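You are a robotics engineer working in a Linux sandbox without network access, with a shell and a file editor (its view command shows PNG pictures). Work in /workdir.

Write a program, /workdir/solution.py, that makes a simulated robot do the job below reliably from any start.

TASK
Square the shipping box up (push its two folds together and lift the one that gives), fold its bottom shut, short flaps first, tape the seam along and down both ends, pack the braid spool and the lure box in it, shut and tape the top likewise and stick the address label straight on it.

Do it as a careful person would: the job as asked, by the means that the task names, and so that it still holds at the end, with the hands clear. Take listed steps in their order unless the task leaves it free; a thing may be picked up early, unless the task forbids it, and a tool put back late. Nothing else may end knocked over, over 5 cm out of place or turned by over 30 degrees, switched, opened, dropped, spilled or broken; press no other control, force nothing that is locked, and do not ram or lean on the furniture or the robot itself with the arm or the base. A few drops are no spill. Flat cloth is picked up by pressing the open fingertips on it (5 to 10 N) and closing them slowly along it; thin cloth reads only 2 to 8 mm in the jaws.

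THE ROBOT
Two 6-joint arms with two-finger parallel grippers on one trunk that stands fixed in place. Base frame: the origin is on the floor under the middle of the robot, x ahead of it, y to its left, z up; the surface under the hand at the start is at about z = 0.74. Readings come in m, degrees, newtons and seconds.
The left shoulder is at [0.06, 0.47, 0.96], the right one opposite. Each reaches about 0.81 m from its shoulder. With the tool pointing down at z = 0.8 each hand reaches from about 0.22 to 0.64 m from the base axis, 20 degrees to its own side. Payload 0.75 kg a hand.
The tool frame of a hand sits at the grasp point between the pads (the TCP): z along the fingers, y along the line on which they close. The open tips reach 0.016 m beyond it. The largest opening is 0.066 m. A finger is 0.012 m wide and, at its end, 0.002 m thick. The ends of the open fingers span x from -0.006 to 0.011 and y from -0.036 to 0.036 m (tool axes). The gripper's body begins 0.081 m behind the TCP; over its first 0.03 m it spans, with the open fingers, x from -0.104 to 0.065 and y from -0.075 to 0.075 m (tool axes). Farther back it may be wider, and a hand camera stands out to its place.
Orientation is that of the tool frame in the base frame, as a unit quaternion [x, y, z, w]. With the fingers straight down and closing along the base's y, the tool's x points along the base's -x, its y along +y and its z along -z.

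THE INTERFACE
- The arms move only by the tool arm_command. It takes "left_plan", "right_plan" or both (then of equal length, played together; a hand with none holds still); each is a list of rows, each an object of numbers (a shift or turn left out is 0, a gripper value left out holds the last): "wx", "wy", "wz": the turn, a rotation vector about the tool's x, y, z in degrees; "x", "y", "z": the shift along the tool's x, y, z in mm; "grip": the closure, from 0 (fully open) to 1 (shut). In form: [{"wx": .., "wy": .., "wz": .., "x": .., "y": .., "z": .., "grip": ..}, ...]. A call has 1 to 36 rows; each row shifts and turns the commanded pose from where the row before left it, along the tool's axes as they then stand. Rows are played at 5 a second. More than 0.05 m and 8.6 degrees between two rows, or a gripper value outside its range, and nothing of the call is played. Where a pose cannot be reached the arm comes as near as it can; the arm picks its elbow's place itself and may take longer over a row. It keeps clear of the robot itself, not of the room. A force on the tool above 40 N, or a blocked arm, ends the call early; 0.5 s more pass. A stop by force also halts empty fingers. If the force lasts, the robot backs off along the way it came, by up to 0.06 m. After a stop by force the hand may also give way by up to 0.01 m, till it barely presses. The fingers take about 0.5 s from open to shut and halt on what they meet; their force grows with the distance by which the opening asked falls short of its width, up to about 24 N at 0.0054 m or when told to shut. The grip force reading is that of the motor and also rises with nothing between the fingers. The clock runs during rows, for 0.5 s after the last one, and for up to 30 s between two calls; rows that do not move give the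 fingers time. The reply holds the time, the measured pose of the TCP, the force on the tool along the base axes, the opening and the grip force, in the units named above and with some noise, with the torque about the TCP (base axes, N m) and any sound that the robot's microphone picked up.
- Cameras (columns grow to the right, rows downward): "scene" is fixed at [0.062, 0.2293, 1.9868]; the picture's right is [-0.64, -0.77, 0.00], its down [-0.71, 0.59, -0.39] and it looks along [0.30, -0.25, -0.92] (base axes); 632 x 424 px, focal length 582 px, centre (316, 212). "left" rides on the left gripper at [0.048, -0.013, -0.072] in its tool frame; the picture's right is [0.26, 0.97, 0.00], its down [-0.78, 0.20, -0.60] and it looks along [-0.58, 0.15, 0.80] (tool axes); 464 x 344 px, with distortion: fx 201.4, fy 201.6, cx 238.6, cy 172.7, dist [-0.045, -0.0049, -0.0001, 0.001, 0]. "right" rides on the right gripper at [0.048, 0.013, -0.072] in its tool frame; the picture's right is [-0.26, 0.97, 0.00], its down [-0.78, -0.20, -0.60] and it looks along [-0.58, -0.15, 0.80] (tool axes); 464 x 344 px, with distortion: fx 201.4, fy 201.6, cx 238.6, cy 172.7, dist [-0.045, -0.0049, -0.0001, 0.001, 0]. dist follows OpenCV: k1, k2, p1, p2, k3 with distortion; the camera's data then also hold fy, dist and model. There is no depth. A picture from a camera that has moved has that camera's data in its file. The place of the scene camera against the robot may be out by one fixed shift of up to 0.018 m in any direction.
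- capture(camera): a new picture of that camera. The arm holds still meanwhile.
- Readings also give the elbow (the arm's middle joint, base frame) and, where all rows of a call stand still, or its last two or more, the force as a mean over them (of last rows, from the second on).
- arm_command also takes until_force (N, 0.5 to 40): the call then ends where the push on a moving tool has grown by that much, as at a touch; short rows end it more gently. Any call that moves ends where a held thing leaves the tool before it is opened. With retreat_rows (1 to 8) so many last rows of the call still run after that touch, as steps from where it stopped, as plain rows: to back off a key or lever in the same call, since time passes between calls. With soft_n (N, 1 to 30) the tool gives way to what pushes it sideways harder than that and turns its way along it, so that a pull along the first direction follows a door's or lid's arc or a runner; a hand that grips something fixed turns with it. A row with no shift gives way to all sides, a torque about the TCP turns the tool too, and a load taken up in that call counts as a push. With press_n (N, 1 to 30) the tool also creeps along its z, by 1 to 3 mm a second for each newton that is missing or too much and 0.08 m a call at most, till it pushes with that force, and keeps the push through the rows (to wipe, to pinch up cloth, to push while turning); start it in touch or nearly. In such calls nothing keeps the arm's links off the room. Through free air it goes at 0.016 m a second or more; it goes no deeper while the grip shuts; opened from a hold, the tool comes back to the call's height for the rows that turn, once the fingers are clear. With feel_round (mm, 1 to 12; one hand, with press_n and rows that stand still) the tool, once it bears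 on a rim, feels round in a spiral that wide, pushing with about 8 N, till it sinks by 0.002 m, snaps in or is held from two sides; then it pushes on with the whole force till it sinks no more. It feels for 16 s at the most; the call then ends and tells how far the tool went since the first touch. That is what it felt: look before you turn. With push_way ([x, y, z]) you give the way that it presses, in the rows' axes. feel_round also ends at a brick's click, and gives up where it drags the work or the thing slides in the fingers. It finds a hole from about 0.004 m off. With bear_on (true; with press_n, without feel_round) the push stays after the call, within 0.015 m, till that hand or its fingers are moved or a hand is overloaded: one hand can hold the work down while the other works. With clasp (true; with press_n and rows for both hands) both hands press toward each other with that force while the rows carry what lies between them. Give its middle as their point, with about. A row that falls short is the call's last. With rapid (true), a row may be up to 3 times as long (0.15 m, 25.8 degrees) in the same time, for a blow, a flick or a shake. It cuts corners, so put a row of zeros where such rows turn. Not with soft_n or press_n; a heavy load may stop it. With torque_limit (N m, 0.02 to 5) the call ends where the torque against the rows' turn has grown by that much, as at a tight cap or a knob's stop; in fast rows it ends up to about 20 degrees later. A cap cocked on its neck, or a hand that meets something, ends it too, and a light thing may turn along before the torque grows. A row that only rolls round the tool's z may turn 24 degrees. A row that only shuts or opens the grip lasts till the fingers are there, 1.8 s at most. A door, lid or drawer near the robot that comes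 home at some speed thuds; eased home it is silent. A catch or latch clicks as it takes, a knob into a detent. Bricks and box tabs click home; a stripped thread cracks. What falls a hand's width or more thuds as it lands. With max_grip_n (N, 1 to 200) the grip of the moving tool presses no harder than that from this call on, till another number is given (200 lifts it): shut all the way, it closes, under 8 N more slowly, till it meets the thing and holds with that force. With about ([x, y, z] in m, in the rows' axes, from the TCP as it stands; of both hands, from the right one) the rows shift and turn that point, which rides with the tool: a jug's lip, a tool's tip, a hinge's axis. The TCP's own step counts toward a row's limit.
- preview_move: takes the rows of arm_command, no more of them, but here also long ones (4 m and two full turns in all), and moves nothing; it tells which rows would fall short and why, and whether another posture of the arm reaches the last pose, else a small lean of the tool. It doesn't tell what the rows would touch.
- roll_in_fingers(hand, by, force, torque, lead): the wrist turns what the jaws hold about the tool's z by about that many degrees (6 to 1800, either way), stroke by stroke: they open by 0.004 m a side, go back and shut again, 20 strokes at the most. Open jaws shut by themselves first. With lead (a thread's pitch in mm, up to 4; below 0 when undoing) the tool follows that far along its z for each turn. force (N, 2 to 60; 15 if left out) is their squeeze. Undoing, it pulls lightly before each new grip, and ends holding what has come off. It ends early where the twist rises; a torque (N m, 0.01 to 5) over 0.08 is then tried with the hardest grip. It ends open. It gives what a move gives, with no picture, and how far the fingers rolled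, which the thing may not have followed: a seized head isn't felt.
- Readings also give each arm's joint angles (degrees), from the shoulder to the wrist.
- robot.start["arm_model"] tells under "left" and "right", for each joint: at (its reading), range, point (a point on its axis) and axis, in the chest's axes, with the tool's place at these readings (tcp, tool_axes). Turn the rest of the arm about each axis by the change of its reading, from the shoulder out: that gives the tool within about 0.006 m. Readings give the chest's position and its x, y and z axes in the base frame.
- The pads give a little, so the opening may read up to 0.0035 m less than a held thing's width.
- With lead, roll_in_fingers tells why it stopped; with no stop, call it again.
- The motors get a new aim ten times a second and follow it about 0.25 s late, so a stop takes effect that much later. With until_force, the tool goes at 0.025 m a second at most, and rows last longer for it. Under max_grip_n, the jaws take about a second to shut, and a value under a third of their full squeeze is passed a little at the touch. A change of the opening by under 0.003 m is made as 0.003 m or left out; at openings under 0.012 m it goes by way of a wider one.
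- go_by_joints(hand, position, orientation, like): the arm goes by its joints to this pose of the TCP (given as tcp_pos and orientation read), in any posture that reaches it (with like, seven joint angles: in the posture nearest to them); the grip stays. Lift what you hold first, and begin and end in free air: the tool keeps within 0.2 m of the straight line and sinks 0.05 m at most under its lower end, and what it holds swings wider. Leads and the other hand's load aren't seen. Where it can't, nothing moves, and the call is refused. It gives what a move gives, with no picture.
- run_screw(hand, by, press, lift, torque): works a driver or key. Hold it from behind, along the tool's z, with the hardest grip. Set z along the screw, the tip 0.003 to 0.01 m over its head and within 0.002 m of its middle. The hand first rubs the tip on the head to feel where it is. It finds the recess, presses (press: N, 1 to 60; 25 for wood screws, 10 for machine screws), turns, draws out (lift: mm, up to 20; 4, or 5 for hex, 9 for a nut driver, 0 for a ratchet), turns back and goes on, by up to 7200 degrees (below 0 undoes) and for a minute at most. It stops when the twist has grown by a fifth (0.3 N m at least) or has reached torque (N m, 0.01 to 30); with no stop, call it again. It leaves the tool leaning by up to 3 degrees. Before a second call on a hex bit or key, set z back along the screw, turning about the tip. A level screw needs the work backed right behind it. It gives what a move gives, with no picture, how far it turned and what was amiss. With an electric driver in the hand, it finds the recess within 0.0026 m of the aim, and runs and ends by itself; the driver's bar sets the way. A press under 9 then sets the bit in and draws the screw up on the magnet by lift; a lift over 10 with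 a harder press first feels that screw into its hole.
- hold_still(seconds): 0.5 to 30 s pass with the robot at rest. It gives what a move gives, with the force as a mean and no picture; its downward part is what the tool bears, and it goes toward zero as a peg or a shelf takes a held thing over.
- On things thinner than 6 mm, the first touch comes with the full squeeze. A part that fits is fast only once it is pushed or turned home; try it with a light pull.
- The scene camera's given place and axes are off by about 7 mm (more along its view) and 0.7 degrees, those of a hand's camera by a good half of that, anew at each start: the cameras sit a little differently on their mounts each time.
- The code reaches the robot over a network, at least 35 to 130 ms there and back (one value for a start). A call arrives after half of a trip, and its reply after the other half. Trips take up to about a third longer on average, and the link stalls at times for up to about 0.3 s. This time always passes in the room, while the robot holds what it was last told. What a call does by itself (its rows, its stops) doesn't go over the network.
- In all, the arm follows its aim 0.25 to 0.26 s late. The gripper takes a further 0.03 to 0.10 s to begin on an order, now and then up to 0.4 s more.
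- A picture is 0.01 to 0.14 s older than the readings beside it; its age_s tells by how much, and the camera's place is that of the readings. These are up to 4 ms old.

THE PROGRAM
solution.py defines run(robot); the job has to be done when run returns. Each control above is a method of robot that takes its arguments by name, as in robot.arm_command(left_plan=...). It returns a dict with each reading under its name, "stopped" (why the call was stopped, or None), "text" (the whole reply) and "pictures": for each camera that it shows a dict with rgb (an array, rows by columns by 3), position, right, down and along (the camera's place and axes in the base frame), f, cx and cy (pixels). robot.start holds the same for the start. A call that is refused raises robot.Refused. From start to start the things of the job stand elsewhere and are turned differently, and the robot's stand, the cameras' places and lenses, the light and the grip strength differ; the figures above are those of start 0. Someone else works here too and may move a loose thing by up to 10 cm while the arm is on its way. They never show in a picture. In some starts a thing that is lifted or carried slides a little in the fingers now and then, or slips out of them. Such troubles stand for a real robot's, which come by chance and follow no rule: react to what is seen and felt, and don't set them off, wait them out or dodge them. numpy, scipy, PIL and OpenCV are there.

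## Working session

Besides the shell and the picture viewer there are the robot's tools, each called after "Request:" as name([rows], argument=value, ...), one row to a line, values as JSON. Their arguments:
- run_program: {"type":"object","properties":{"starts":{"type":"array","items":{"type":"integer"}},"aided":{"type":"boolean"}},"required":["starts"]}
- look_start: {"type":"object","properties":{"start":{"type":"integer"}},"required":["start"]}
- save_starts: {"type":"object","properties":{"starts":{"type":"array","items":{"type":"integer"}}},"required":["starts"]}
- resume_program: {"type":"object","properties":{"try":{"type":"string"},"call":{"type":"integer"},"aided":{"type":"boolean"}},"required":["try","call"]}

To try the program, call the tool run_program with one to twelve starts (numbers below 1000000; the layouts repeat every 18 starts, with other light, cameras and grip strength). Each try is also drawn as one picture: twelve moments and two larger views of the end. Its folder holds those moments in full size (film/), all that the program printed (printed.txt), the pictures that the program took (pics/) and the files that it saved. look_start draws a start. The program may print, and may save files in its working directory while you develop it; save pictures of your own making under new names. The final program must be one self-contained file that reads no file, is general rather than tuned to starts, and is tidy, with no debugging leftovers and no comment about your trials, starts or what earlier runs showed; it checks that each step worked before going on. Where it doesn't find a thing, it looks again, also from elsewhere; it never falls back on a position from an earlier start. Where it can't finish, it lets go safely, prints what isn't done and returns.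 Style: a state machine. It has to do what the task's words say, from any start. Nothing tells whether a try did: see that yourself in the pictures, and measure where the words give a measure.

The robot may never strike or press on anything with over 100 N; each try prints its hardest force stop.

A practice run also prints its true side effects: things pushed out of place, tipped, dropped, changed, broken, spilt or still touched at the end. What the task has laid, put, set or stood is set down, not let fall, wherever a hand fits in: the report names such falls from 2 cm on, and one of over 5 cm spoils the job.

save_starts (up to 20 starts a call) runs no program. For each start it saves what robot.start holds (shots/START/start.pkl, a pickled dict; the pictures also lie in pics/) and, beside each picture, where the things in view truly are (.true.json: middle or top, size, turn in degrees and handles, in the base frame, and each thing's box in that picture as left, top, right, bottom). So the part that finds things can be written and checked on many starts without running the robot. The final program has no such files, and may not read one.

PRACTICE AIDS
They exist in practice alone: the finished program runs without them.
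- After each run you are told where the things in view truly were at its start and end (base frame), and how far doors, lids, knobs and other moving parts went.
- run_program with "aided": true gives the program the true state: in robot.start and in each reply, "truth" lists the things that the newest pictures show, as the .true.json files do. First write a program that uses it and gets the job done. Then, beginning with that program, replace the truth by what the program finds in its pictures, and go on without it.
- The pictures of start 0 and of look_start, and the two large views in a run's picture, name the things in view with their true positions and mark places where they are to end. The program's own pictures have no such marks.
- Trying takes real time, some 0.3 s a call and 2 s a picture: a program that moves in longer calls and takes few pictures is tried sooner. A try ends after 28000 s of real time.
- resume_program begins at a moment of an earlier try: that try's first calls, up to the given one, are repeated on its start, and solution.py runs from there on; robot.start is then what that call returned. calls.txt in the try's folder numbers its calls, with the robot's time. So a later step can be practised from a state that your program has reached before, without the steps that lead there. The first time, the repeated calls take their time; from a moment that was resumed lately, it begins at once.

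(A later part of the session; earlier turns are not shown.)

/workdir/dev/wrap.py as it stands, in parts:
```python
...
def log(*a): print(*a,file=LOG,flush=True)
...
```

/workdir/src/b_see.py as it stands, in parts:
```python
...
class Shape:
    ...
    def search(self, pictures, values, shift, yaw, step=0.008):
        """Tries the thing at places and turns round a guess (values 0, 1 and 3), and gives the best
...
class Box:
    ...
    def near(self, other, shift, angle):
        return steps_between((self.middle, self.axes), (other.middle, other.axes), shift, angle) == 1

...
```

Request:
run_program(starts=[232,235,42,85,99,74,68,80,241,228], aided=true)

```text
start 232: the program ran to its end; ended at 1146 s after 583 calls; force stops 0; side effects: none; picture: runs/147_start232/film.png
truly, at the start (base frame, m): shipping box middle [0.463, -0.073, 0.742], turned -73.0 degrees; braid spool middle [0.438, 0.17, 0.76], turned 127.0 degrees; shipping box inside top [0.42, -0.086, 0.828], turned -73.0 degrees; lure box middle [0.329, 0.174, 0.757], turned -110.0 degrees; address label middle [0.553, 0.155, 0.815], turned -93.0 degrees; label feeder middle [0.579, 0.153, 0.777], turned -93.0 degrees; shipping box left wall middle [0.453, -0.04, 0.749], turned to 2.0 degrees (shut 90.0, open 0.0); shipping box left bottom flap middle [0.367, -0.066, 0.749], turned to 0.0 degrees (shut 90.0, open 0.0); shipping box front bottom flap middle [0.373, -0.101, 0.742], turned to 0.0 degrees (shut 90.0, open 0.0); shipping box left top flap middle [0.539, -0.014, 0.749], turned to 0.0 degrees (shut 90.0, open 0.0); shipping box back bottom flap middle [0.423, -0.263, 0.752], turned to 0.0 degrees (shut 90.0, open 0.0); shipping box front top flap middle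 [0.553, -0.046, 0.742], turned to 0.0 degrees (shut 90.0, open 0.0); shipping box right bottom flap middle [0.437, -0.296, 0.745], turned to -0.0 degrees (shut 90.0, open 0.0); shipping box back wall middle [0.513, -0.236, 0.752], turned to 178.0 degrees (shut 90.0, open 0.0); shipping box back top flap middle [0.602, -0.208, 0.752], turned to 0.0 degrees (shut 90.0, open 0.0); black crank grip middle [0.48, 0.535, 0.766], turned -90.0 degrees
truly, at the end (base frame, m): address label middle [0.421, -0.057, 0.845], turned -125.0 degrees; black crank grip middle [0.48, 0.535, 0.766], turned -90.0 degrees; flanged drag sleeve middle [0.48, 0.62, 0.759], turned -90.0 degrees; gold cap nut middle [0.55, 0.55, 0.757], turned -90.0 degrees; red tape gun middle [0.527, -0.416, 0.769], turned 14.0 degrees; black drag washer middle [0.55, 0.62, 0.759], turned -90.0 degrees
truly, parts that move: shipping box left wall turns from 90 (shut) to 0 (open) degrees: 2 at the start, 2 to 135 on the way, 88 at the end; shipping box left bottom flap turns from 90 (shut) to 0 (open) degrees: 0 at the start, 0 to 144.1 on the way, 89.7 at the end; shipping box front bottom flap turns from 90 (shut) to 0 (open) degrees: 0 at the start, -9.5 to 90.3 on the way, 90 at the end; shipping box left top flap turns from 90 (shut) to 0 (open) degrees: 0 at the start, -1.1 to 143.2 on the way, 90 at the end; shipping box back bottom flap turns from 90 (shut) to 0 (open) degrees: 0 at the start, -11 to 90.3 on the way, 90 at the end; shipping box front top flap turns from 90 (shut) to 0 (open) degrees: 0 at the start, -0.3 to 90.3 on the way, 90.3 at the end; shipping box right bottom flap turns from 90 (shut) to 0 (open) degrees: -0 at the start, -0 to 142.7 on the way, 89.7 at the end; shipping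 box back wall turns from 90 (shut) to 0 (open) degrees: 178 at the start, 45 to 178 on the way, 92 at the end
The box is packed, taped and labelled.

start 235: the program ran to its end; ended at 1089 s after 575 calls; force stops 0; side effects: none; picture: runs/147_start235/film.png
truly, at the start (base frame, m): shipping box middle [0.384, -0.011, 0.742], turned -107.0 degrees; braid spool middle [0.436, 0.177, 0.76], turned -137.0 degrees; shipping box inside top [0.341, 0.002, 0.828], turned -107.0 degrees; lure box middle [0.342, 0.328, 0.757], turned 112.0 degrees; address label middle [0.551, 0.245, 0.815], turned -115.0 degrees; shipping box front bottom flap middle [0.294, 0.016, 0.742], turned to 0.0 degrees (shut 90.0, open 0.0); shipping box back bottom flap middle [0.245, -0.147, 0.752], turned to 0.0 degrees (shut 90.0, open 0.0); shipping box left bottom flap middle [0.307, 0.049, 0.749], turned to 0.0 degrees (shut 90.0, open 0.0); label feeder middle [0.575, 0.234, 0.777], turned -115.0 degrees; shipping box back wall middle [0.335, -0.174, 0.752], turned to 178.0 degrees (shut 90.0, open 0.0); shipping box left wall middle [0.394, 0.023, 0.749], turned to 2.0 degrees (shut 90.0, open 0.0); shipping box right bottom flap middle [0.239, -0.182, 0.745], turned to -0.0 degrees (shut 90.0, open 0.0); shipping box right wall middle [0.325, -0.207, 0.745], turned to 2.0 degrees (shut 90.0, open 0.0); shipping box front top flap middle [0.474, -0.037, 0.742], turned to 0.0 degrees (shut 90.0, open 0.0); shipping box back top flap middle [0.425, -0.2, 0.752], turned to 0.0 degrees (shut 90.0, open 0.0); shipping box left top flap middle [0.48, -0.003, 0.749], turned to 0.0 degrees (shut 90.0, open 0.0)
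truly, at the end (base frame, m): address label middle [0.414, -0.064, 0.845], turned -125.0 degrees; black crank grip middle [0.43, 0.585, 0.766], turned -90.0 degrees; red tape gun middle [0.456, -0.4, 0.769], turned 20.0 degrees; gold cap nut middle [0.5, 0.6, 0.757], turned -90.0 degrees; flanged drag sleeve middle [0.43, 0.67, 0.759], turned -90.0 degrees; black drag washer middle [0.5, 0.67, 0.759], turned -90.0 degrees; label feeder middle [0.575, 0.234, 0.777], turned -115.0 degrees; crank arm middle [0.573, 0.61, 0.772], turned -180.0 degrees
truly, parts that move: shipping box front bottom flap turns from 90 (shut) to 0 (open) degrees: 0 at the start, -10.8 to 90.3 on the way, 90 at the end; shipping box back bottom flap turns from 90 (shut) to 0 (open) degrees: 0 at the start, -12.8 to 90.3 on the way, 90 at the end; shipping box left bottom flap turns from 90 (shut) to 0 (open) degrees: 0 at the start, 0 to 144 on the way, 89.7 at the end; shipping box back wall turns from 90 (shut) to 0 (open) degrees: 178 at the start, 45 to 178 on the way, 92 at the end; shipping box left wall turns from 90 (shut) to 0 (open) degrees: 2 at the start, 2 to 135 on the way, 88 at the end; shipping box right bottom flap turns from 90 (shut) to 0 (open) degrees: -0 at the start, -0 to 142.8 on the way, 89.7 at the end; shipping box right wall turns from 90 (shut) to 0 (open) degrees: 2 at the start, 2 to 135 on the way, 88 at the end; shipping box front top flap turns from 90 (shut) to 0 (open) degrees: 0 at the start, -0.4 to 90.3 on the way, 90.3 at the end
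The box is packed, taped and labelled.

start 42: the program ran to its end; ended at 1231 s after 638 calls; force stops 0; side effects: none; picture: runs/147_start42/film.png
truly, at the start (base frame, m): shipping box middle [0.329, -0.102, 0.742], turned -75.0 degrees; braid spool middle [0.303, 0.189, 0.76], turned 84.0 degrees; shipping box inside top [0.286, -0.114, 0.828], turned -75.0 degrees; lure box middle [0.405, 0.12, 0.757], turned -109.0 degrees; address label middle [0.552, 0.164, 0.815], turned -93.0 degrees; shipping box left wall middle [0.32, -0.068, 0.749], turned to 2.0 degrees (shut 90.0, open 0.0); shipping box left bottom flap middle [0.233, -0.092, 0.749], turned to 0.0 degrees (shut 90.0, open 0.0); shipping box front bottom flap middle [0.239, -0.127, 0.742], turned to 0.0 degrees (shut 90.0, open 0.0); shipping box back wall middle [0.374, -0.266, 0.752], turned to 178.0 degrees (shut 90.0, open 0.0); shipping box back bottom flap middle [0.283, -0.291, 0.752], turned to 0.0 degrees (shut 90.0, open 0.0); shipping box left top flap middle [0.407, -0.045, 0.749], turned to 0.0 degrees (shut 90.0, open 0.0); shipping box front top flap middle [0.42, -0.078, 0.742], turned to 0.0 degrees (shut 90.0, open 0.0); shipping box right wall middle [0.383, -0.3, 0.745], turned to 2.0 degrees (shut 90.0, open 0.0); shipping box back top flap middle [0.464, -0.241, 0.752], turned to 0.0 degrees (shut 90.0, open 0.0); shipping box right bottom flap middle [0.296, -0.324, 0.745], turned to -0.0 degrees (shut 90.0, open 0.0); shipping box right top flap middle [0.47, -0.276, 0.745], turned to -0.0 degrees (shut 90.0, open 0.0)
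truly, at the end (base frame, m): address label middle [0.422, -0.07, 0.845], turned -124.0 degrees; black crank grip middle [0.43, 0.485, 0.766], turned -90.0 degrees; red tape gun middle [0.436, -0.535, 0.769], turned -2.0 degrees; flanged drag sleeve middle [0.43, 0.57, 0.759], turned -90.0 degrees; gold cap nut middle [0.5, 0.5, 0.757], turned -90.0 degrees; black drag washer middle [0.5, 0.57, 0.759], turned -90.0 degrees; parts board middle [0.505, 0.585, 0.751], turned -90.0 degrees; crank arm middle [0.573, 0.51, 0.772], turned -180.0 degrees
truly, parts that move: shipping box left wall turns from 90 (shut) to 0 (open) degrees: 2 at the start, 2 to 135 on the way, 87.8 at the end; shipping box left bottom flap turns from 90 (shut) to 0 (open) degrees: 0 at the start, 0 to 144.1 on the way, 89.7 at the end; shipping box front bottom flap turns from 90 (shut) to 0 (open) degrees: 0 at the start, -11 to 90.3 on the way, 90 at the end; shipping box back wall turns from 90 (shut) to 0 (open) degrees: 178 at the start, 45 to 178 on the way, 92.2 at the end; shipping box back bottom flap turns from 90 (shut) to 0 (open) degrees: 0 at the start, -14 to 90.3 on the way, 90 at the end; shipping box left top flap turns from 90 (shut) to 0 (open) degrees: 0 at the start, -1.5 to 144.1 on the way, 90 at the end; shipping box front top flap turns from 90 (shut) to 0 (open) degrees: 0 at the start, -0.8 to 90.3 on the way, 90.3 at the end; shipping box right wall turns from 90 (shut) to 0 (open) degrees: 2 at the start, 2 to 135 on the way, 87.8 at the end
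Trouble in fetch_gun: stopped in row 11 (right hand): the held thing left the tool; the commanded pose is now the measured one
The box is packed, taped and labelled.

start 85: the program ran to its end; ended at 1137 s after 589 calls; force stops 0; side effects: none; picture: runs/147_start85/film.png
truly, at the start (base frame, m): braid spool middle [0.429, 0.101, 0.76], turned 48.0 degrees; shipping box inside top [0.414, -0.137, 0.828], turned -84.0 degrees; lure box middle [0.316, 0.144, 0.757], turned 75.0 degrees; address label middle [0.55, 0.08, 0.815], turned -87.0 degrees; shipping box front bottom flap middle [0.365, -0.142, 0.742], turned to 0.0 degrees (shut 90.0, open 0.0); shipping box left bottom flap middle [0.366, -0.107, 0.749], turned to 0.0 degrees (shut 90.0, open 0.0); shipping box back bottom flap middle [0.383, -0.311, 0.752], turned to 0.0 degrees (shut 90.0, open 0.0); shipping box left wall middle [0.455, -0.097, 0.749], turned to 2.0 degrees (shut 90.0, open 0.0); shipping box back wall middle [0.476, -0.301, 0.752], turned to 178.0 degrees (shut 90.0, open 0.0); shipping box front top flap middle [0.552, -0.123, 0.742], turned to 0.0 degrees (shut 90.0, open 0.0); shipping box left top flap middle [0.545, -0.088, 0.749], turned to 0.0 degrees (shut 90.0, open 0.0); shipping box back top flap middle [0.569, -0.292, 0.752], turned to 0.0 degrees (shut 90.0, open 0.0); red tape gun middle [0.441, -0.52, 0.769], turned 15.0 degrees; leaflet middle [0.75, -0.236, 0.873], turned -99.0 degrees; label feeder middle [0.576, 0.081, 0.777], turned -87.0 degrees
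truly, at the end (base frame, m): shipping box middle [0.427, -0.055, 0.792], turned -30.0 degrees; address label middle [0.408, -0.1, 0.845], turned -122.0 degrees; black crank grip middle [0.48, 0.435, 0.766], turned -90.0 degrees; red tape gun middle [0.446, -0.522, 0.769], turned 13.0 degrees; flanged drag sleeve middle [0.48, 0.52, 0.759], turned -90.0 degrees; gold cap nut middle [0.55, 0.45, 0.757], turned -90.0 degrees; black drag washer middle [0.55, 0.52, 0.759], turned -90.0 degrees; parts board middle [0.555, 0.535, 0.751], turned -90.0 degrees; shipping box back wall middle [0.345, -0.208, 0.792], turned to 91.7 degrees (shut 90.0, open 0.0); shipping box back top flap middle [0.366, -0.17, 0.843], turned to 90.2 degrees (shut 90.0, open 0.0); crank arm middle [0.623, 0.46, 0.772], turned 180.0 degrees; shipping box right top flap middle [0.454, -0.171, 0.839], turned to 90.0 degrees (shut 90.0, open 0.0)
truly, parts that move: shipping box front bottom flap turns from 90 (shut) to 0 (open) degrees: 0 at the start, -11.6 to 90.3 on the way, 90 at the end; shipping box left bottom flap turns from 90 (shut) to 0 (open) degrees: 0 at the start, 0 to 143.8 on the way, 89.7 at the end; shipping box back bottom flap turns from 90 (shut) to 0 (open) degrees: 0 at the start, -10 to 90.3 on the way, 90 at the end; shipping box left wall turns from 90 (shut) to 0 (open) degrees: 2 at the start, 2 to 135 on the way, 88.3 at the end; shipping box back wall turns from 90 (shut) to 0 (open) degrees: 178 at the start, 45 to 178 on the way, 91.7 at the end; shipping box front top flap turns from 90 (shut) to 0 (open) degrees: 0 at the start, -0.1 to 90.3 on the way, 90.3 at the end; shipping box left top flap turns from 90 (shut) to 0 (open) degrees: 0 at the start, -1.3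 to 143 on the way, 90 at the end; shipping box back top flap turns from 90 (shut) to 0 (open) degrees: 0 at the start, -1.5 to 90.3 on the way, 90.2 at the end
The box is packed, taped and labelled.

start 99: the program ran to its end; ended at 1098 s after 578 calls; force stops 0; side effects: none; picture: runs/147_start99/film.png
truly, at the start (base frame, m): shipping box middle [0.342, -0.052, 0.742], turned -74.0 degrees; braid spool middle [0.404, 0.209, 0.76], turned 34.0 degrees; shipping box inside top [0.299, -0.065, 0.828], turned -74.0 degrees; lure box middle [0.3, 0.275, 0.757], turned 68.0 degrees; address label middle [0.563, 0.175, 0.815], turned -92.0 degrees; shipping box left wall middle [0.332, -0.019, 0.749], turned to 2.0 degrees (shut 90.0, open 0.0); shipping box left bottom flap middle [0.246, -0.044, 0.749], turned to 0.0 degrees (shut 90.0, open 0.0); shipping box left top flap middle [0.418, 0.006, 0.749], turned to 0.0 degrees (shut 90.0, open 0.0); shipping box front bottom flap middle [0.252, -0.078, 0.742], turned to 0.0 degrees (shut 90.0, open 0.0); shipping box front top flap middle [0.432, -0.026, 0.742], turned to 0.0 degrees (shut 90.0, open 0.0); shipping box back wall middle [0.389, -0.216, 0.752], turned to 178.0 degrees (shut 90.0, open 0.0); shipping box back bottom flap middle [0.299, -0.242, 0.752], turned to 0.0 degrees (shut 90.0, open 0.0); shipping box back top flap middle [0.479, -0.19, 0.752], turned to 0.0 degrees (shut 90.0, open 0.0); label feeder middle [0.589, 0.174, 0.777], turned -92.0 degrees; black crank grip middle [0.43, 0.535, 0.766], turned -90.0 degrees; red tape gun middle [0.417, -0.408, 0.769], turned 4.0 degrees
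truly, at the end (base frame, m): address label middle [0.427, -0.066, 0.845], turned -126.0 degrees; black crank grip middle [0.43, 0.535, 0.766], turned -90.0 degrees; red tape gun middle [0.426, -0.415, 0.769], turned -3.0 degrees; gold cap nut middle [0.5, 0.55, 0.757], turned -90.0 degrees; flanged drag sleeve middle [0.43, 0.62, 0.759], turned -90.0 degrees; black drag washer middle [0.5, 0.62, 0.759], turned -90.0 degrees; crank arm middle [0.573, 0.56, 0.772], turned 180.0 degrees; parts board middle [0.505, 0.635, 0.751], turned -90.0 degrees
truly, parts that move: shipping box left wall turns from 90 (shut) to 0 (open) degrees: 2 at the start, 2 to 135 on the way, 87.8 at the end; shipping box left bottom flap turns from 90 (shut) to 0 (open) degrees: 0 at the start, 0 to 144.4 on the way, 89.7 at the end; shipping box left top flap turns from 90 (shut) to 0 (open) degrees: 0 at the start, -1 to 143.8 on the way, 90 at the end; shipping box front bottom flap turns from 90 (shut) to 0 (open) degrees: 0 at the start, -10.5 to 90.3 on the way, 90 at the end; shipping box front top flap turns from 90 (shut) to 0 (open) degrees: 0 at the start, -0.1 to 90.3 on the way, 90.3 at the end; shipping box back wall turns from 90 (shut) to 0 (open) degrees: 178 at the start, 45 to 178 on the way, 92.2 at the end; shipping box back bottom flap turns from 90 (shut) to 0 (open) degrees: 0 at the start, -12.1 to 90.3 on the way, 90 at the end; shipping box back top flap turns from 90 (shut) to 0 (open) degrees: 0 at the start, -1.6 to 90.3 on the way, 90.2 at the end
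The box is packed, taped and labelled.

start 74: the program ran to its end; ended at 1104 s after 564 calls; force stops 0; side effects: none; picture: runs/147_start74/film.png
truly, at the start (base frame, m): braid spool middle [0.418, 0.152, 0.76], turned -67.0 degrees; shipping box inside top [0.355, -0.09, 0.828], turned -90.0 degrees; lure box middle [0.254, 0.204, 0.757], turned 94.0 degrees; address label middle [0.52, 0.14, 0.815], turned -90.0 degrees; shipping box left bottom flap middle [0.31, -0.055, 0.749], turned to 0.0 degrees (shut 90.0, open 0.0); shipping box front bottom flap middle [0.306, -0.09, 0.742], turned to 0.0 degrees (shut 90.0, open 0.0); shipping box left wall middle [0.4, -0.055, 0.749], turned to 2.0 degrees (shut 90.0, open 0.0); shipping box back bottom flap middle [0.306, -0.26, 0.752], turned to 0.0 degrees (shut 90.0, open 0.0); label feeder middle [0.546, 0.14, 0.777], turned -90.0 degrees; shipping box back wall middle [0.4, -0.26, 0.752], turned to 178.0 degrees (shut 90.0, open 0.0); shipping box left top flap middle [0.49, -0.055, 0.749], turned to 0.0 degrees (shut 90.0, open 0.0); shipping box front top flap middle [0.494, -0.09, 0.742], turned to 0.0 degrees (shut 90.0, open 0.0); shipping box back top flap middle [0.494, -0.26, 0.752], turned to 0.0 degrees (shut 90.0, open 0.0)
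truly, at the end (base frame, m): address label middle [0.407, -0.068, 0.845], turned -123.0 degrees; black crank grip middle [0.43, 0.485, 0.766], turned -90.0 degrees; red tape gun middle [0.419, -0.49, 0.769], turned 10.0 degrees; flanged drag sleeve middle [0.43, 0.57, 0.759], turned -90.0 degrees; gold cap nut middle [0.5, 0.5, 0.757], turned -90.0 degrees; black drag washer middle [0.5, 0.57, 0.759], turned -90.0 degrees; parts board middle [0.505, 0.585, 0.751], turned -90.0 degrees; crank arm middle [0.573, 0.51, 0.772], turned -180.0 degrees
truly, parts that move: shipping box left bottom flap turns from 90 (shut) to 0 (open) degrees: 0 at the start, 0 to 143.7 on the way, 89.7 at the end; shipping box front bottom flap turns from 90 (shut) to 0 (open) degrees: 0 at the start, -11.3 to 90.3 on the way, 90 at the end; shipping box left wall turns from 90 (shut) to 0 (open) degrees: 2 at the start, 2 to 135 on the way, 88 at the end; shipping box back bottom flap turns from 90 (shut) to 0 (open) degrees: 0 at the start, -13.2 to 90.3 on the way, 90 at the end; shipping box back wall turns from 90 (shut) to 0 (open) degrees: 178 at the start, 45 to 178 on the way, 92 at the end; shipping box left top flap turns from 90 (shut) to 0 (open) degrees: 0 at the start, -1.6 to 143.4 on the way, 90 at the end; shipping box front top flap turns from 90 (shut) to 0 (open) degrees: 0 at the start, -0.1 to 90.3 on the way, 90.3 at the end; shipping box back top flap turns from 90 (shut) to 0 (open) degrees: 0 at the start, -1.9 to 90.3 on the way, 90.1 at the end
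The box is packed, taped and labelled.

start 68: the program ran to its end; ended at 1093 s after 579 calls; force stops 0; side effects: none; picture: runs/147_start68/film.png
truly, at the start (base frame, m): shipping box middle [0.38, -0.106, 0.742], turned -88.0 degrees; braid spool middle [0.457, 0.135, 0.76], turned -109.0 degrees; shipping box inside top [0.336, -0.107, 0.828], turned -88.0 degrees; lure box middle [0.36, 0.125, 0.757], turned -87.0 degrees; address label middle [0.611, 0.129, 0.815], turned -84.0 degrees; shipping box left bottom flap middle [0.289, -0.074, 0.749], turned to 0.0 degrees (shut 90.0, open 0.0); shipping box left wall middle [0.379, -0.071, 0.749], turned to 2.0 degrees (shut 90.0, open 0.0); shipping box front bottom flap middle [0.286, -0.109, 0.742], turned to 0.0 degrees (shut 90.0, open 0.0); shipping box left top flap middle [0.469, -0.067, 0.749], turned to 0.0 degrees (shut 90.0, open 0.0); shipping box front top flap middle [0.474, -0.102, 0.742], turned to 0.0 degrees (shut 90.0, open 0.0); shipping box back bottom flap middle [0.293, -0.279, 0.752], turned to 0.0 degrees (shut 90.0, open 0.0); shipping box back wall middle [0.386, -0.275, 0.752], turned to 178.0 degrees (shut 90.0, open 0.0); shipping box back top flap middle [0.48, -0.272, 0.752], turned to 0.0 degrees (shut 90.0, open 0.0); label feeder middle [0.637, 0.131, 0.777], turned -84.0 degrees; leaflet middle [0.752, -0.178, 0.873], turned -82.0 degrees
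truly, at the end (base frame, m): address label middle [0.422, -0.064, 0.845], turned -124.0 degrees; black crank grip middle [0.48, 0.485, 0.766], turned -90.0 degrees; flanged drag sleeve middle [0.48, 0.57, 0.759], turned -90.0 degrees; red tape gun middle [0.514, -0.546, 0.77], turned -21.0 degrees; gold cap nut middle [0.55, 0.5, 0.757], turned -90.0 degrees; black drag washer middle [0.55, 0.57, 0.759], turned -90.0 degrees; parts board middle [0.555, 0.585, 0.751], turned -90.0 degrees; crank arm middle [0.623, 0.51, 0.772], turned -180.0 degrees
truly, parts that move: shipping box left bottom flap turns from 90 (shut) to 0 (open) degrees: 0 at the start, 0 to 144.2 on the way, 89.7 at the end; shipping box left wall turns from 90 (shut) to 0 (open) degrees: 2 at the start, 2 to 135 on the way, 88.1 at the end; shipping box front bottom flap turns from 90 (shut) to 0 (open) degrees: 0 at the start, -11.1 to 90.3 on the way, 90 at the end; shipping box left top flap turns from 90 (shut) to 0 (open) degrees: 0 at the start, -1.4 to 143.2 on the way, 90 at the end; shipping box front top flap turns from 90 (shut) to 0 (open) degrees: 0 at the start, -2.3 to 90.3 on the way, 90.3 at the end; shipping box back bottom flap turns from 90 (shut) to 0 (open) degrees: 0 at the start, -10.6 to 90.3 on the way, 90 at the end; shipping box back wall turns from 90 (shut) to 0 (open) degrees: 178 at the start, 45 to 178 on the way, 91.9 at the end; shipping box back top flap turns from 90 (shut) to 0 (open) degrees: 0 at the start, -1.3 to 90.3 on the way, 90.1 at the end
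The box is packed, taped and labelled.

start 80: the program ran to its end; ended at 1166 s after 603 calls; force stops 0; side effects: none; picture: runs/147_start80/film.png
truly, at the start (base frame, m): braid spool middle [0.464, 0.036, 0.76], turned 100.0 degrees; shipping box inside top [0.405, -0.14, 0.828], turned -90.0 degrees; lure box middle [0.363, 0.125, 0.757], turned -11.0 degrees; address label middle [0.57, 0.09, 0.815], turned -90.0 degrees; shipping box back bottom flap middle [0.356, -0.31, 0.752], turned to 0.0 degrees (shut 90.0, open 0.0); shipping box left bottom flap middle [0.36, -0.105, 0.749], turned to 0.0 degrees (shut 90.0, open 0.0); shipping box front bottom flap middle [0.356, -0.14, 0.742], turned to 0.0 degrees (shut 90.0, open 0.0); shipping box back wall middle [0.45, -0.31, 0.752], turned to 178.0 degrees (shut 90.0, open 0.0); label feeder middle [0.596, 0.09, 0.777], turned -90.0 degrees; shipping box left wall middle [0.45, -0.105, 0.749], turned to 2.0 degrees (shut 90.0, open 0.0); shipping box back top flap middle [0.544, -0.31, 0.752], turned to 0.0 degrees (shut 90.0, open 0.0); shipping box front top flap middle [0.544, -0.14, 0.742], turned to 0.0 degrees (shut 90.0, open 0.0); shipping box left top flap middle [0.54, -0.105, 0.749], turned to 0.0 degrees (shut 90.0, open 0.0); black crank grip middle [0.48, 0.435, 0.766], turned -90.0 degrees
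truly, at the end (base frame, m): shipping box middle [0.411, -0.059, 0.792], turned -28.0 degrees; address label middle [0.392, -0.103, 0.845], turned -119.0 degrees; black crank grip middle [0.48, 0.435, 0.766], turned -90.0 degrees; flanged drag sleeve middle [0.48, 0.52, 0.759], turned -90.0 degrees; red tape gun middle [0.467, -0.543, 0.769], turned 9.0 degrees; gold cap nut middle [0.55, 0.45, 0.757], turned -90.0 degrees; black drag washer middle [0.55, 0.52, 0.759], turned -90.0 degrees; parts board middle [0.555, 0.535, 0.751], turned -90.0 degrees; shipping box back wall middle [0.335, -0.215, 0.792], turned to 92.0 degrees (shut 90.0, open 0.0); shipping box back top flap middle [0.355, -0.177, 0.843], turned to 90.2 degrees (shut 90.0, open 0.0); crank arm middle [0.623, 0.46, 0.772], turned -180.0 degrees; shipping box right top flap middle [0.442, -0.176, 0.839], turned to 90.0 degrees (shut 90.0, open 0.0)
truly, parts that move: shipping box back bottom flap turns from 90 (shut) to 0 (open) degrees: 0 at the start, -10.7 to 90.3 on the way, 90 at the end; shipping box left bottom flap turns from 90 (shut) to 0 (open) degrees: 0 at the start, 0 to 143.9 on the way, 89.7 at the end; shipping box front bottom flap turns from 90 (shut) to 0 (open) degrees: 0 at the start, -11.7 to 90.3 on the way, 90 at the end; shipping box back wall turns from 90 (shut) to 0 (open) degrees: 178 at the start, 45 to 178 on the way, 92 at the end; shipping box left wall turns from 90 (shut) to 0 (open) degrees: 2 at the start, 2 to 135 on the way, 88 at the end; shipping box back top flap turns from 90 (shut) to 0 (open) degrees: 0 at the start, -1.5 to 90.3 on the way, 90.2 at the end; shipping box front top flap turns from 90 (shut) to 0 (open) degrees: 0 at the start, -0.8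 to 90.3 on the way, 90.3 at the end; shipping box left top flap turns from 90 (shut) to 0 (open) degrees: 0 at the start, -1.4 to 143.2 on the way, 90 at the end
The box is packed, taped and labelled.

start 241: the program ran to its end; ended at 1151 s after 590 calls; force stops 0; side effects: none; picture: runs/147_start241/film.png
truly, at the start (base frame, m): braid spool middle [0.394, 0.173, 0.76], turned -99.0 degrees; shipping box inside top [0.355, -0.09, 0.828], turned -90.0 degrees; lure box middle [0.249, 0.2, 0.757], turned 90.0 degrees; address label middle [0.52, 0.14, 0.815], turned -90.0 degrees; shipping box left bottom flap middle [0.31, -0.055, 0.749], turned to 0.0 degrees (shut 90.0, open 0.0); shipping box front bottom flap middle [0.306, -0.09, 0.742], turned to 0.0 degrees (shut 90.0, open 0.0); shipping box left wall middle [0.4, -0.055, 0.749], turned to 2.0 degrees (shut 90.0, open 0.0); label feeder middle [0.546, 0.14, 0.777], turned -90.0 degrees; shipping box back bottom flap middle [0.306, -0.26, 0.752], turned to 0.0 degrees (shut 90.0, open 0.0); shipping box left top flap middle [0.49, -0.055, 0.749], turned to 0.0 degrees (shut 90.0, open 0.0); shipping box back wall middle [0.4, -0.26, 0.752], turned to 178.0 degrees (shut 90.0, open 0.0); shipping box front top flap middle [0.494, -0.09, 0.742], turned to 0.0 degrees (shut 90.0, open 0.0); shipping box back top flap middle [0.494, -0.26, 0.752], turned to 0.0 degrees (shut 90.0, open 0.0); black crank grip middle [0.43, 0.485, 0.766], turned -90.0 degrees
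truly, at the end (base frame, m): address label middle [0.417, -0.061, 0.845], turned -124.0 degrees; black crank grip middle [0.43, 0.485, 0.766], turned -90.0 degrees; red tape gun middle [0.416, -0.493, 0.769], turned 9.0 degrees; flanged drag sleeve middle [0.43, 0.57, 0.759], turned -90.0 degrees; gold cap nut middle [0.5, 0.5, 0.757], turned -90.0 degrees; black drag washer middle [0.5, 0.57, 0.759], turned -90.0 degrees; parts board middle [0.505, 0.585, 0.751], turned -90.0 degrees; crank arm middle [0.573, 0.51, 0.772], turned -180.0 degrees
truly, parts that move: shipping box left bottom flap turns from 90 (shut) to 0 (open) degrees: 0 at the start, 0 to 144.2 on the way, 89.7 at the end; shipping box front bottom flap turns from 90 (shut) to 0 (open) degrees: 0 at the start, -11.5 to 90.3 on the way, 90 at the end; shipping box left wall turns from 90 (shut) to 0 (open) degrees: 2 at the start, 2 to 135 on the way, 88.1 at the end; shipping box back bottom flap turns from 90 (shut) to 0 (open) degrees: 0 at the start, -12.9 to 90.3 on the way, 90 at the end; shipping box left top flap turns from 90 (shut) to 0 (open) degrees: 0 at the start, -1.6 to 143.1 on the way, 90 at the end; shipping box back wall turns from 90 (shut) to 0 (open) degrees: 178 at the start, 45 to 178 on the way, 91.9 at the end; shipping box front top flap turns from 90 (shut) to 0 (open) degrees: 0 at the start, 0 to 90.3 on the way, 90.3 at the end; shipping box back top flap turns from 90 (shut) to 0 (open) degrees: 0 at the start, -2.1 to 90.3 on the way, 90.1 at the end
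Trouble in pick_item: stopped in row 5 (left hand): the held thing left the tool; the commanded pose is now the measured one
The box is packed, taped and labelled.

start 228: the program ran to its end; ended at 1183 s after 601 calls; force stops 0; side effects: none; picture: runs/147_start228/film.png
truly, at the start (base frame, m): shipping box middle [0.401, -0.121, 0.742], turned -77.0 degrees; braid spool middle [0.388, 0.063, 0.76], turned -5.0 degrees; shipping box inside top [0.357, -0.131, 0.828], turned -77.0 degrees; lure box middle [0.528, 0.182, 0.757], turned -97.0 degrees; address label middle [0.654, 0.146, 0.815], turned -72.0 degrees; shipping box back wall middle [0.44, -0.286, 0.752], turned to 178.0 degrees (shut 90.0, open 0.0); shipping box back bottom flap middle [0.349, -0.308, 0.752], turned to 0.0 degrees (shut 90.0, open 0.0); shipping box back top flap middle [0.531, -0.265, 0.752], turned to 0.0 degrees (shut 90.0, open 0.0); shipping box front bottom flap middle [0.309, -0.143, 0.742], turned to 0.0 degrees (shut 90.0, open 0.0); shipping box left wall middle [0.392, -0.087, 0.749], turned to 2.0 degrees (shut 90.0, open 0.0); shipping box left bottom flap middle [0.305, -0.108, 0.749], turned to 0.0 degrees (shut 90.0, open 0.0); shipping box front top flap middle [0.492, -0.099, 0.742], turned to 0.0 degrees (shut 90.0, open 0.0); shipping box left top flap middle [0.48, -0.066, 0.749], turned to 0.0 degrees (shut 90.0, open 0.0); red tape gun middle [0.611, -0.518, 0.769], turned 11.0 degrees; leaflet middle [0.79, -0.16, 0.873], turned -99.0 degrees; label feeder middle [0.678, 0.154, 0.777], turned -72.0 degrees
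truly, at the end (base frame, m): address label middle [0.412, -0.066, 0.845], turned -122.0 degrees; black crank grip middle [0.53, 0.485, 0.766], turned -90.0 degrees; flanged drag sleeve middle [0.53, 0.57, 0.759], turned -90.0 degrees; gold cap nut middle [0.6, 0.5, 0.757], turned -90.0 degrees; black drag washer middle [0.6, 0.57, 0.759], turned -90.0 degrees
truly, parts that move: shipping box back wall turns from 90 (shut) to 0 (open) degrees: 178 at the start, 45.5 to 178 on the way, 92.1 at the end; shipping box back bottom flap turns from 90 (shut) to 0 (open) degrees: 0 at the start, -12.1 to 90.3 on the way, 90 at the end; shipping box back top flap turns from 90 (shut) to 0 (open) degrees: 0 at the start, -1.7 to 90.3 on the way, 90.1 at the end; shipping box front bottom flap turns from 90 (shut) to 0 (open) degrees: 0 at the start, -11.2 to 90.3 on the way, 90 at the end; shipping box left wall turns from 90 (shut) to 0 (open) degrees: 2 at the start, 2 to 134.5 on the way, 87.9 at the end; shipping box left bottom flap turns from 90 (shut) to 0 (open) degrees: 0 at the start, 0 to 144.5 on the way, 89.7 at the end; shipping box front top flap turns from 90 (shut) to 0 (open) degrees: 0 at the start, -2.7 to 90.3 on the way, 90.3 at the end; shipping box left top flap turns from 90 (shut) to 0 (open) degrees: 0 at the start, -1.3 to 143.9 on the way, 90 at the end
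The box is packed, taped and labelled.
```

```bash
cd /workdir && cat > /tmp/q.py <<'EOF'
import glob,re,sys,numpy as np
for d in sorted(glob.glob(f'/workdir/runs/{sys.argv[1]}_start*')):
    L=open(d+'/log.txt').read().split('\n'); state=None; o=''
    for l in L:
        if l.startswith('=='):
            if state=='start_tape': o+=f" far {far}"
            if state=='finish_tape': o+=f" top {round(np.mean(top))} near {near[::2]} n{len(near)} de {de} ||"
            state=l.split()[1]; far=[]; near=[]; top=[]; de=0
        if 'SEAM' in l: o+=' S'+' '.join(l.split()[1:]).replace('True','').replace('False 0.0 0.0','-')
        m=re.search(r'de (-?\d+) Q (-?\d+) (-?\d+) (-?\d+) tilt',l)
        if m:
            e,a,c,u=map(int,m.groups())
            if state=='start_tape' and 125<a<146 and u<0: far.append(c)
            if state=='finish_tape' and u>5 and a>-120: top.append(c)
            if state=='finish_tape' and -145<a<-125 and u<-12: near.append(c); de=min(de,e)
    print(d.split('start')[1],o.replace(',',''))
EOF
python3 /tmp/q.py 147; dev/S 147 42 241 80 228 | cut -c1-900
```

```text
228  S -1.0 0.3 far [-2 -5 -1 -3] top 4 near [3 6 7 4 4 4] n11 de -4 || S 0.5 -0.2 far [2 -2 1 3] top 4 near [2 3 2 3] n8 de -3 ||
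232  S 0.5 2.8 far [-3 -3 -2 -2] top 0 near [1 -1 3 3 2 -1] n11 de -7 || S -0.7 2.8 far [6 0 0 2] top 0 near [-4 -4 -11 -17] n8 de -9 ||
235  S 3.8 2.8 far [-2 -2 -1 2] top 7 near [8 7 5 6 6] n9 de -2 || S -1.5 2.5 far [6 2 2] top 1 near [-3 -7 -14] n6 de -3 ||
241  S -3.0 0.0 far [-4 -4 -2] top 2 near [0 2 3 2] n7 de -2 || S -1.2 0.5 far [-3 -5 -2 0] top 1 near [-3 -2 -5 -6] n7 de -2 ||
42  S 2.0 -0.5 far [-1 -1 0 1] top 2 near [1 2 0 -1 -1 1] n11 de -4 || S -1.2 3.0 far [2 -1 1] top 0 near [-2 -3 -1 -3] n8 de -2 ||
68  S -1.5 0.5 far [-6 -4 -5 0] top 0 near [1 1 1 1 0 2] n11 de -6 || S 0.5 0.5 far [3 1 3 2] top -2 near [-6 -5 -4 -4 -5] n10 de -6 ||
74  S -2.7 0.5 far [-5 -4 -3] top -1 near [-2 0 -2 0] n8 de -2 || S -1.2 -0.2 far [0 -1 -2] top 2 near [-7 -10] n4 de -2 ||
80  S -0.7 -0.2 far [-2 -1 -1] top 1 near [-1 -1 -3 -4] n8 de -2 || S 0.3 1.0 far [2 2 5] top 0 near [-4 -4 0] n5 de -4 ||
85  S -2.7 0.0 far [-3 0 -2 1] top 5 near [3 1 0 4 2 -3] n11 de -8 || S -1.2 0.3 far [6 3 3] top 6 near [4 1 -8 -14] n8 de -8 ||
99  S -6.5 0.8 far [-3 -5 -1 -2] top 6 near [4 4 1 -1 2 2] n11 de -7 || S -1.0 -0.3 far [3 -3 0 1] top 4 near [-3 -14 -28 -18 -18 -20] n11 de -10 ||
42: Su0 PlBl44 PuFo69 LiFo80 ChOp110 (LIMl-10) PiFl115 LiBl120 TaFrFl125 OpBo132 (LIMl-3) ChSq139 (LIMl-3) FoShFl143 (LIMr-3) FoLoFl153 ChFl189 FeGu190 (#202stopped in row 11 (right hand): the held thing left the tool; the co) (TROUBLE in fetch_gun) Re202 ReGu205 ChGu207 FeGu209 ReGu221 ChGu231 ChTa233 (T-100,0,Fa) (T-60,0,Fa) (T-20,0,Fa) (T20,0,Fa) (T60,0,Fa) (T100,0,Fa) (T-122,14,Fa) (T-122,30,Fa) (T-122,47,Fa) (T122,14,Fa) (T122,30,Fa) (T122,47,Fa) HoFl239 ChFl246 FeGu247 (LIMr-4) StTa261 FiTa287 ReGu325 ChGu338 ChTa340 TuOv346 PlBo366 (T-60,0,Fa) PiIt371 PlIt383 PiIt398 PlIt411 ShEn426 FoShFl430 ShEn436 FoShFl440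 FoLoFl450 ChFl486 FeGu487 StTa499 FiTa524 ReGu556 ChGu569 ChTa571 PiLa577 PiLa581 LaLa598 PrLa618 Le637 #638 | Trouble in fetch_gun: stopped in row 11 (right hand): the held thing left the tool; the commanded pose is now the measured one The box is packed, taped and labelled
80: Su0 PlBl44 PuFo68 LiFo79 ChOp109 (LIMl-10) PiFl114 LiBl119 TaFrFl123 OpBo130 (LIMl-3) ChSq137 (LIMl-3) FoShFl141 (LIMr-3) FoLoFl151 ChFl187 FeGu188 StTa201 FiTa226 ReGu258 ChGu271 ChTa273 TuOv279 (LIMl-4) PlBo298 (T-60,0,Fa) PiIt303 PlIt318 PiIt333 PlBo347 (T-60,0,Fa) PiIt352 PlIt368 ShEn383 FoShFl387 ShEn393 FoShFl397 FoLoFl407 ChFl443 FeGu444 StTa456 FiTa481 ReGu515 ChGu528 ChTa530 PiLa536 MaRo540 PiLa546 LaLa563 PrLa583 Le602 #603 | The box is packed, taped and labelled.
228: Su0 PlBl44 PuFo67 LiFo78 ChOp108 (LIMl-9) PiFl113 LiBl118 TaFrFl123 OpBo130 (LIMl-3) ChSq137 (LIMl-3) FoShFl141 (LIMr-3) FoLoFl151 ChFl187 FeGu188 (LIMr-7) StTa202 FiTa227 ReGu265 (LIMr-10) (LIMr-9) ChGu278 ChTa280 TuOv286 PlBo306 (T-60,0,Fa) PiIt311 PlBo324 (T-60,0,Fa) PiIt329 PlIt342 PiIt357 PlIt372 ShEn387 FoShFl391 ShEn397 FoShFl401 FoLoFl411 ChFl447 FeGu448 (LIMr-10) (LIMr-4) StTa462 FiTa487 ReGu523 (LIMr-8) (LIMr-7) ChGu536 ChTa538 PiLa544 LaLa560 PrLa581 Le600 #601 | The box is packed, taped and labelled.
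241: Su0 PlBl44 PuFo67 LiFo78 ChOp108 (LIMl-7) PiFl113 LiBl117 TaFrFl121 OpBo128 (LIMl-3) ChSq135 (LIMl-3) FoShFl139 FoLoFl149 ChFl185 FeGu186 StTa198 FiTa223 ReGu263 ChGu276 ChTa278 TuOv283 PlBo302 (T-60,0,Fa) PiIt307 (#319stopped in row 5 (left hand): the held thing left the tool; the comm) (TROUBLE in pick_item) Re319 PiIt322 PlIt336 PiIt351 PlIt364 ShEn379 FoShFl383 ShEn389 FoShFl393 FoLoFl403 ChFl439 FeGu440 StTa453 FiTa478 ReGu510 ChGu523 ChTa525 PiLa530 LaLa547 PrLa570 Le589 #590 | Trouble in pick_item: stopped in row 5 (left hand): the held thing left the tool; the commanded pose is now the measured one The box is packed, taped and labelled.
```

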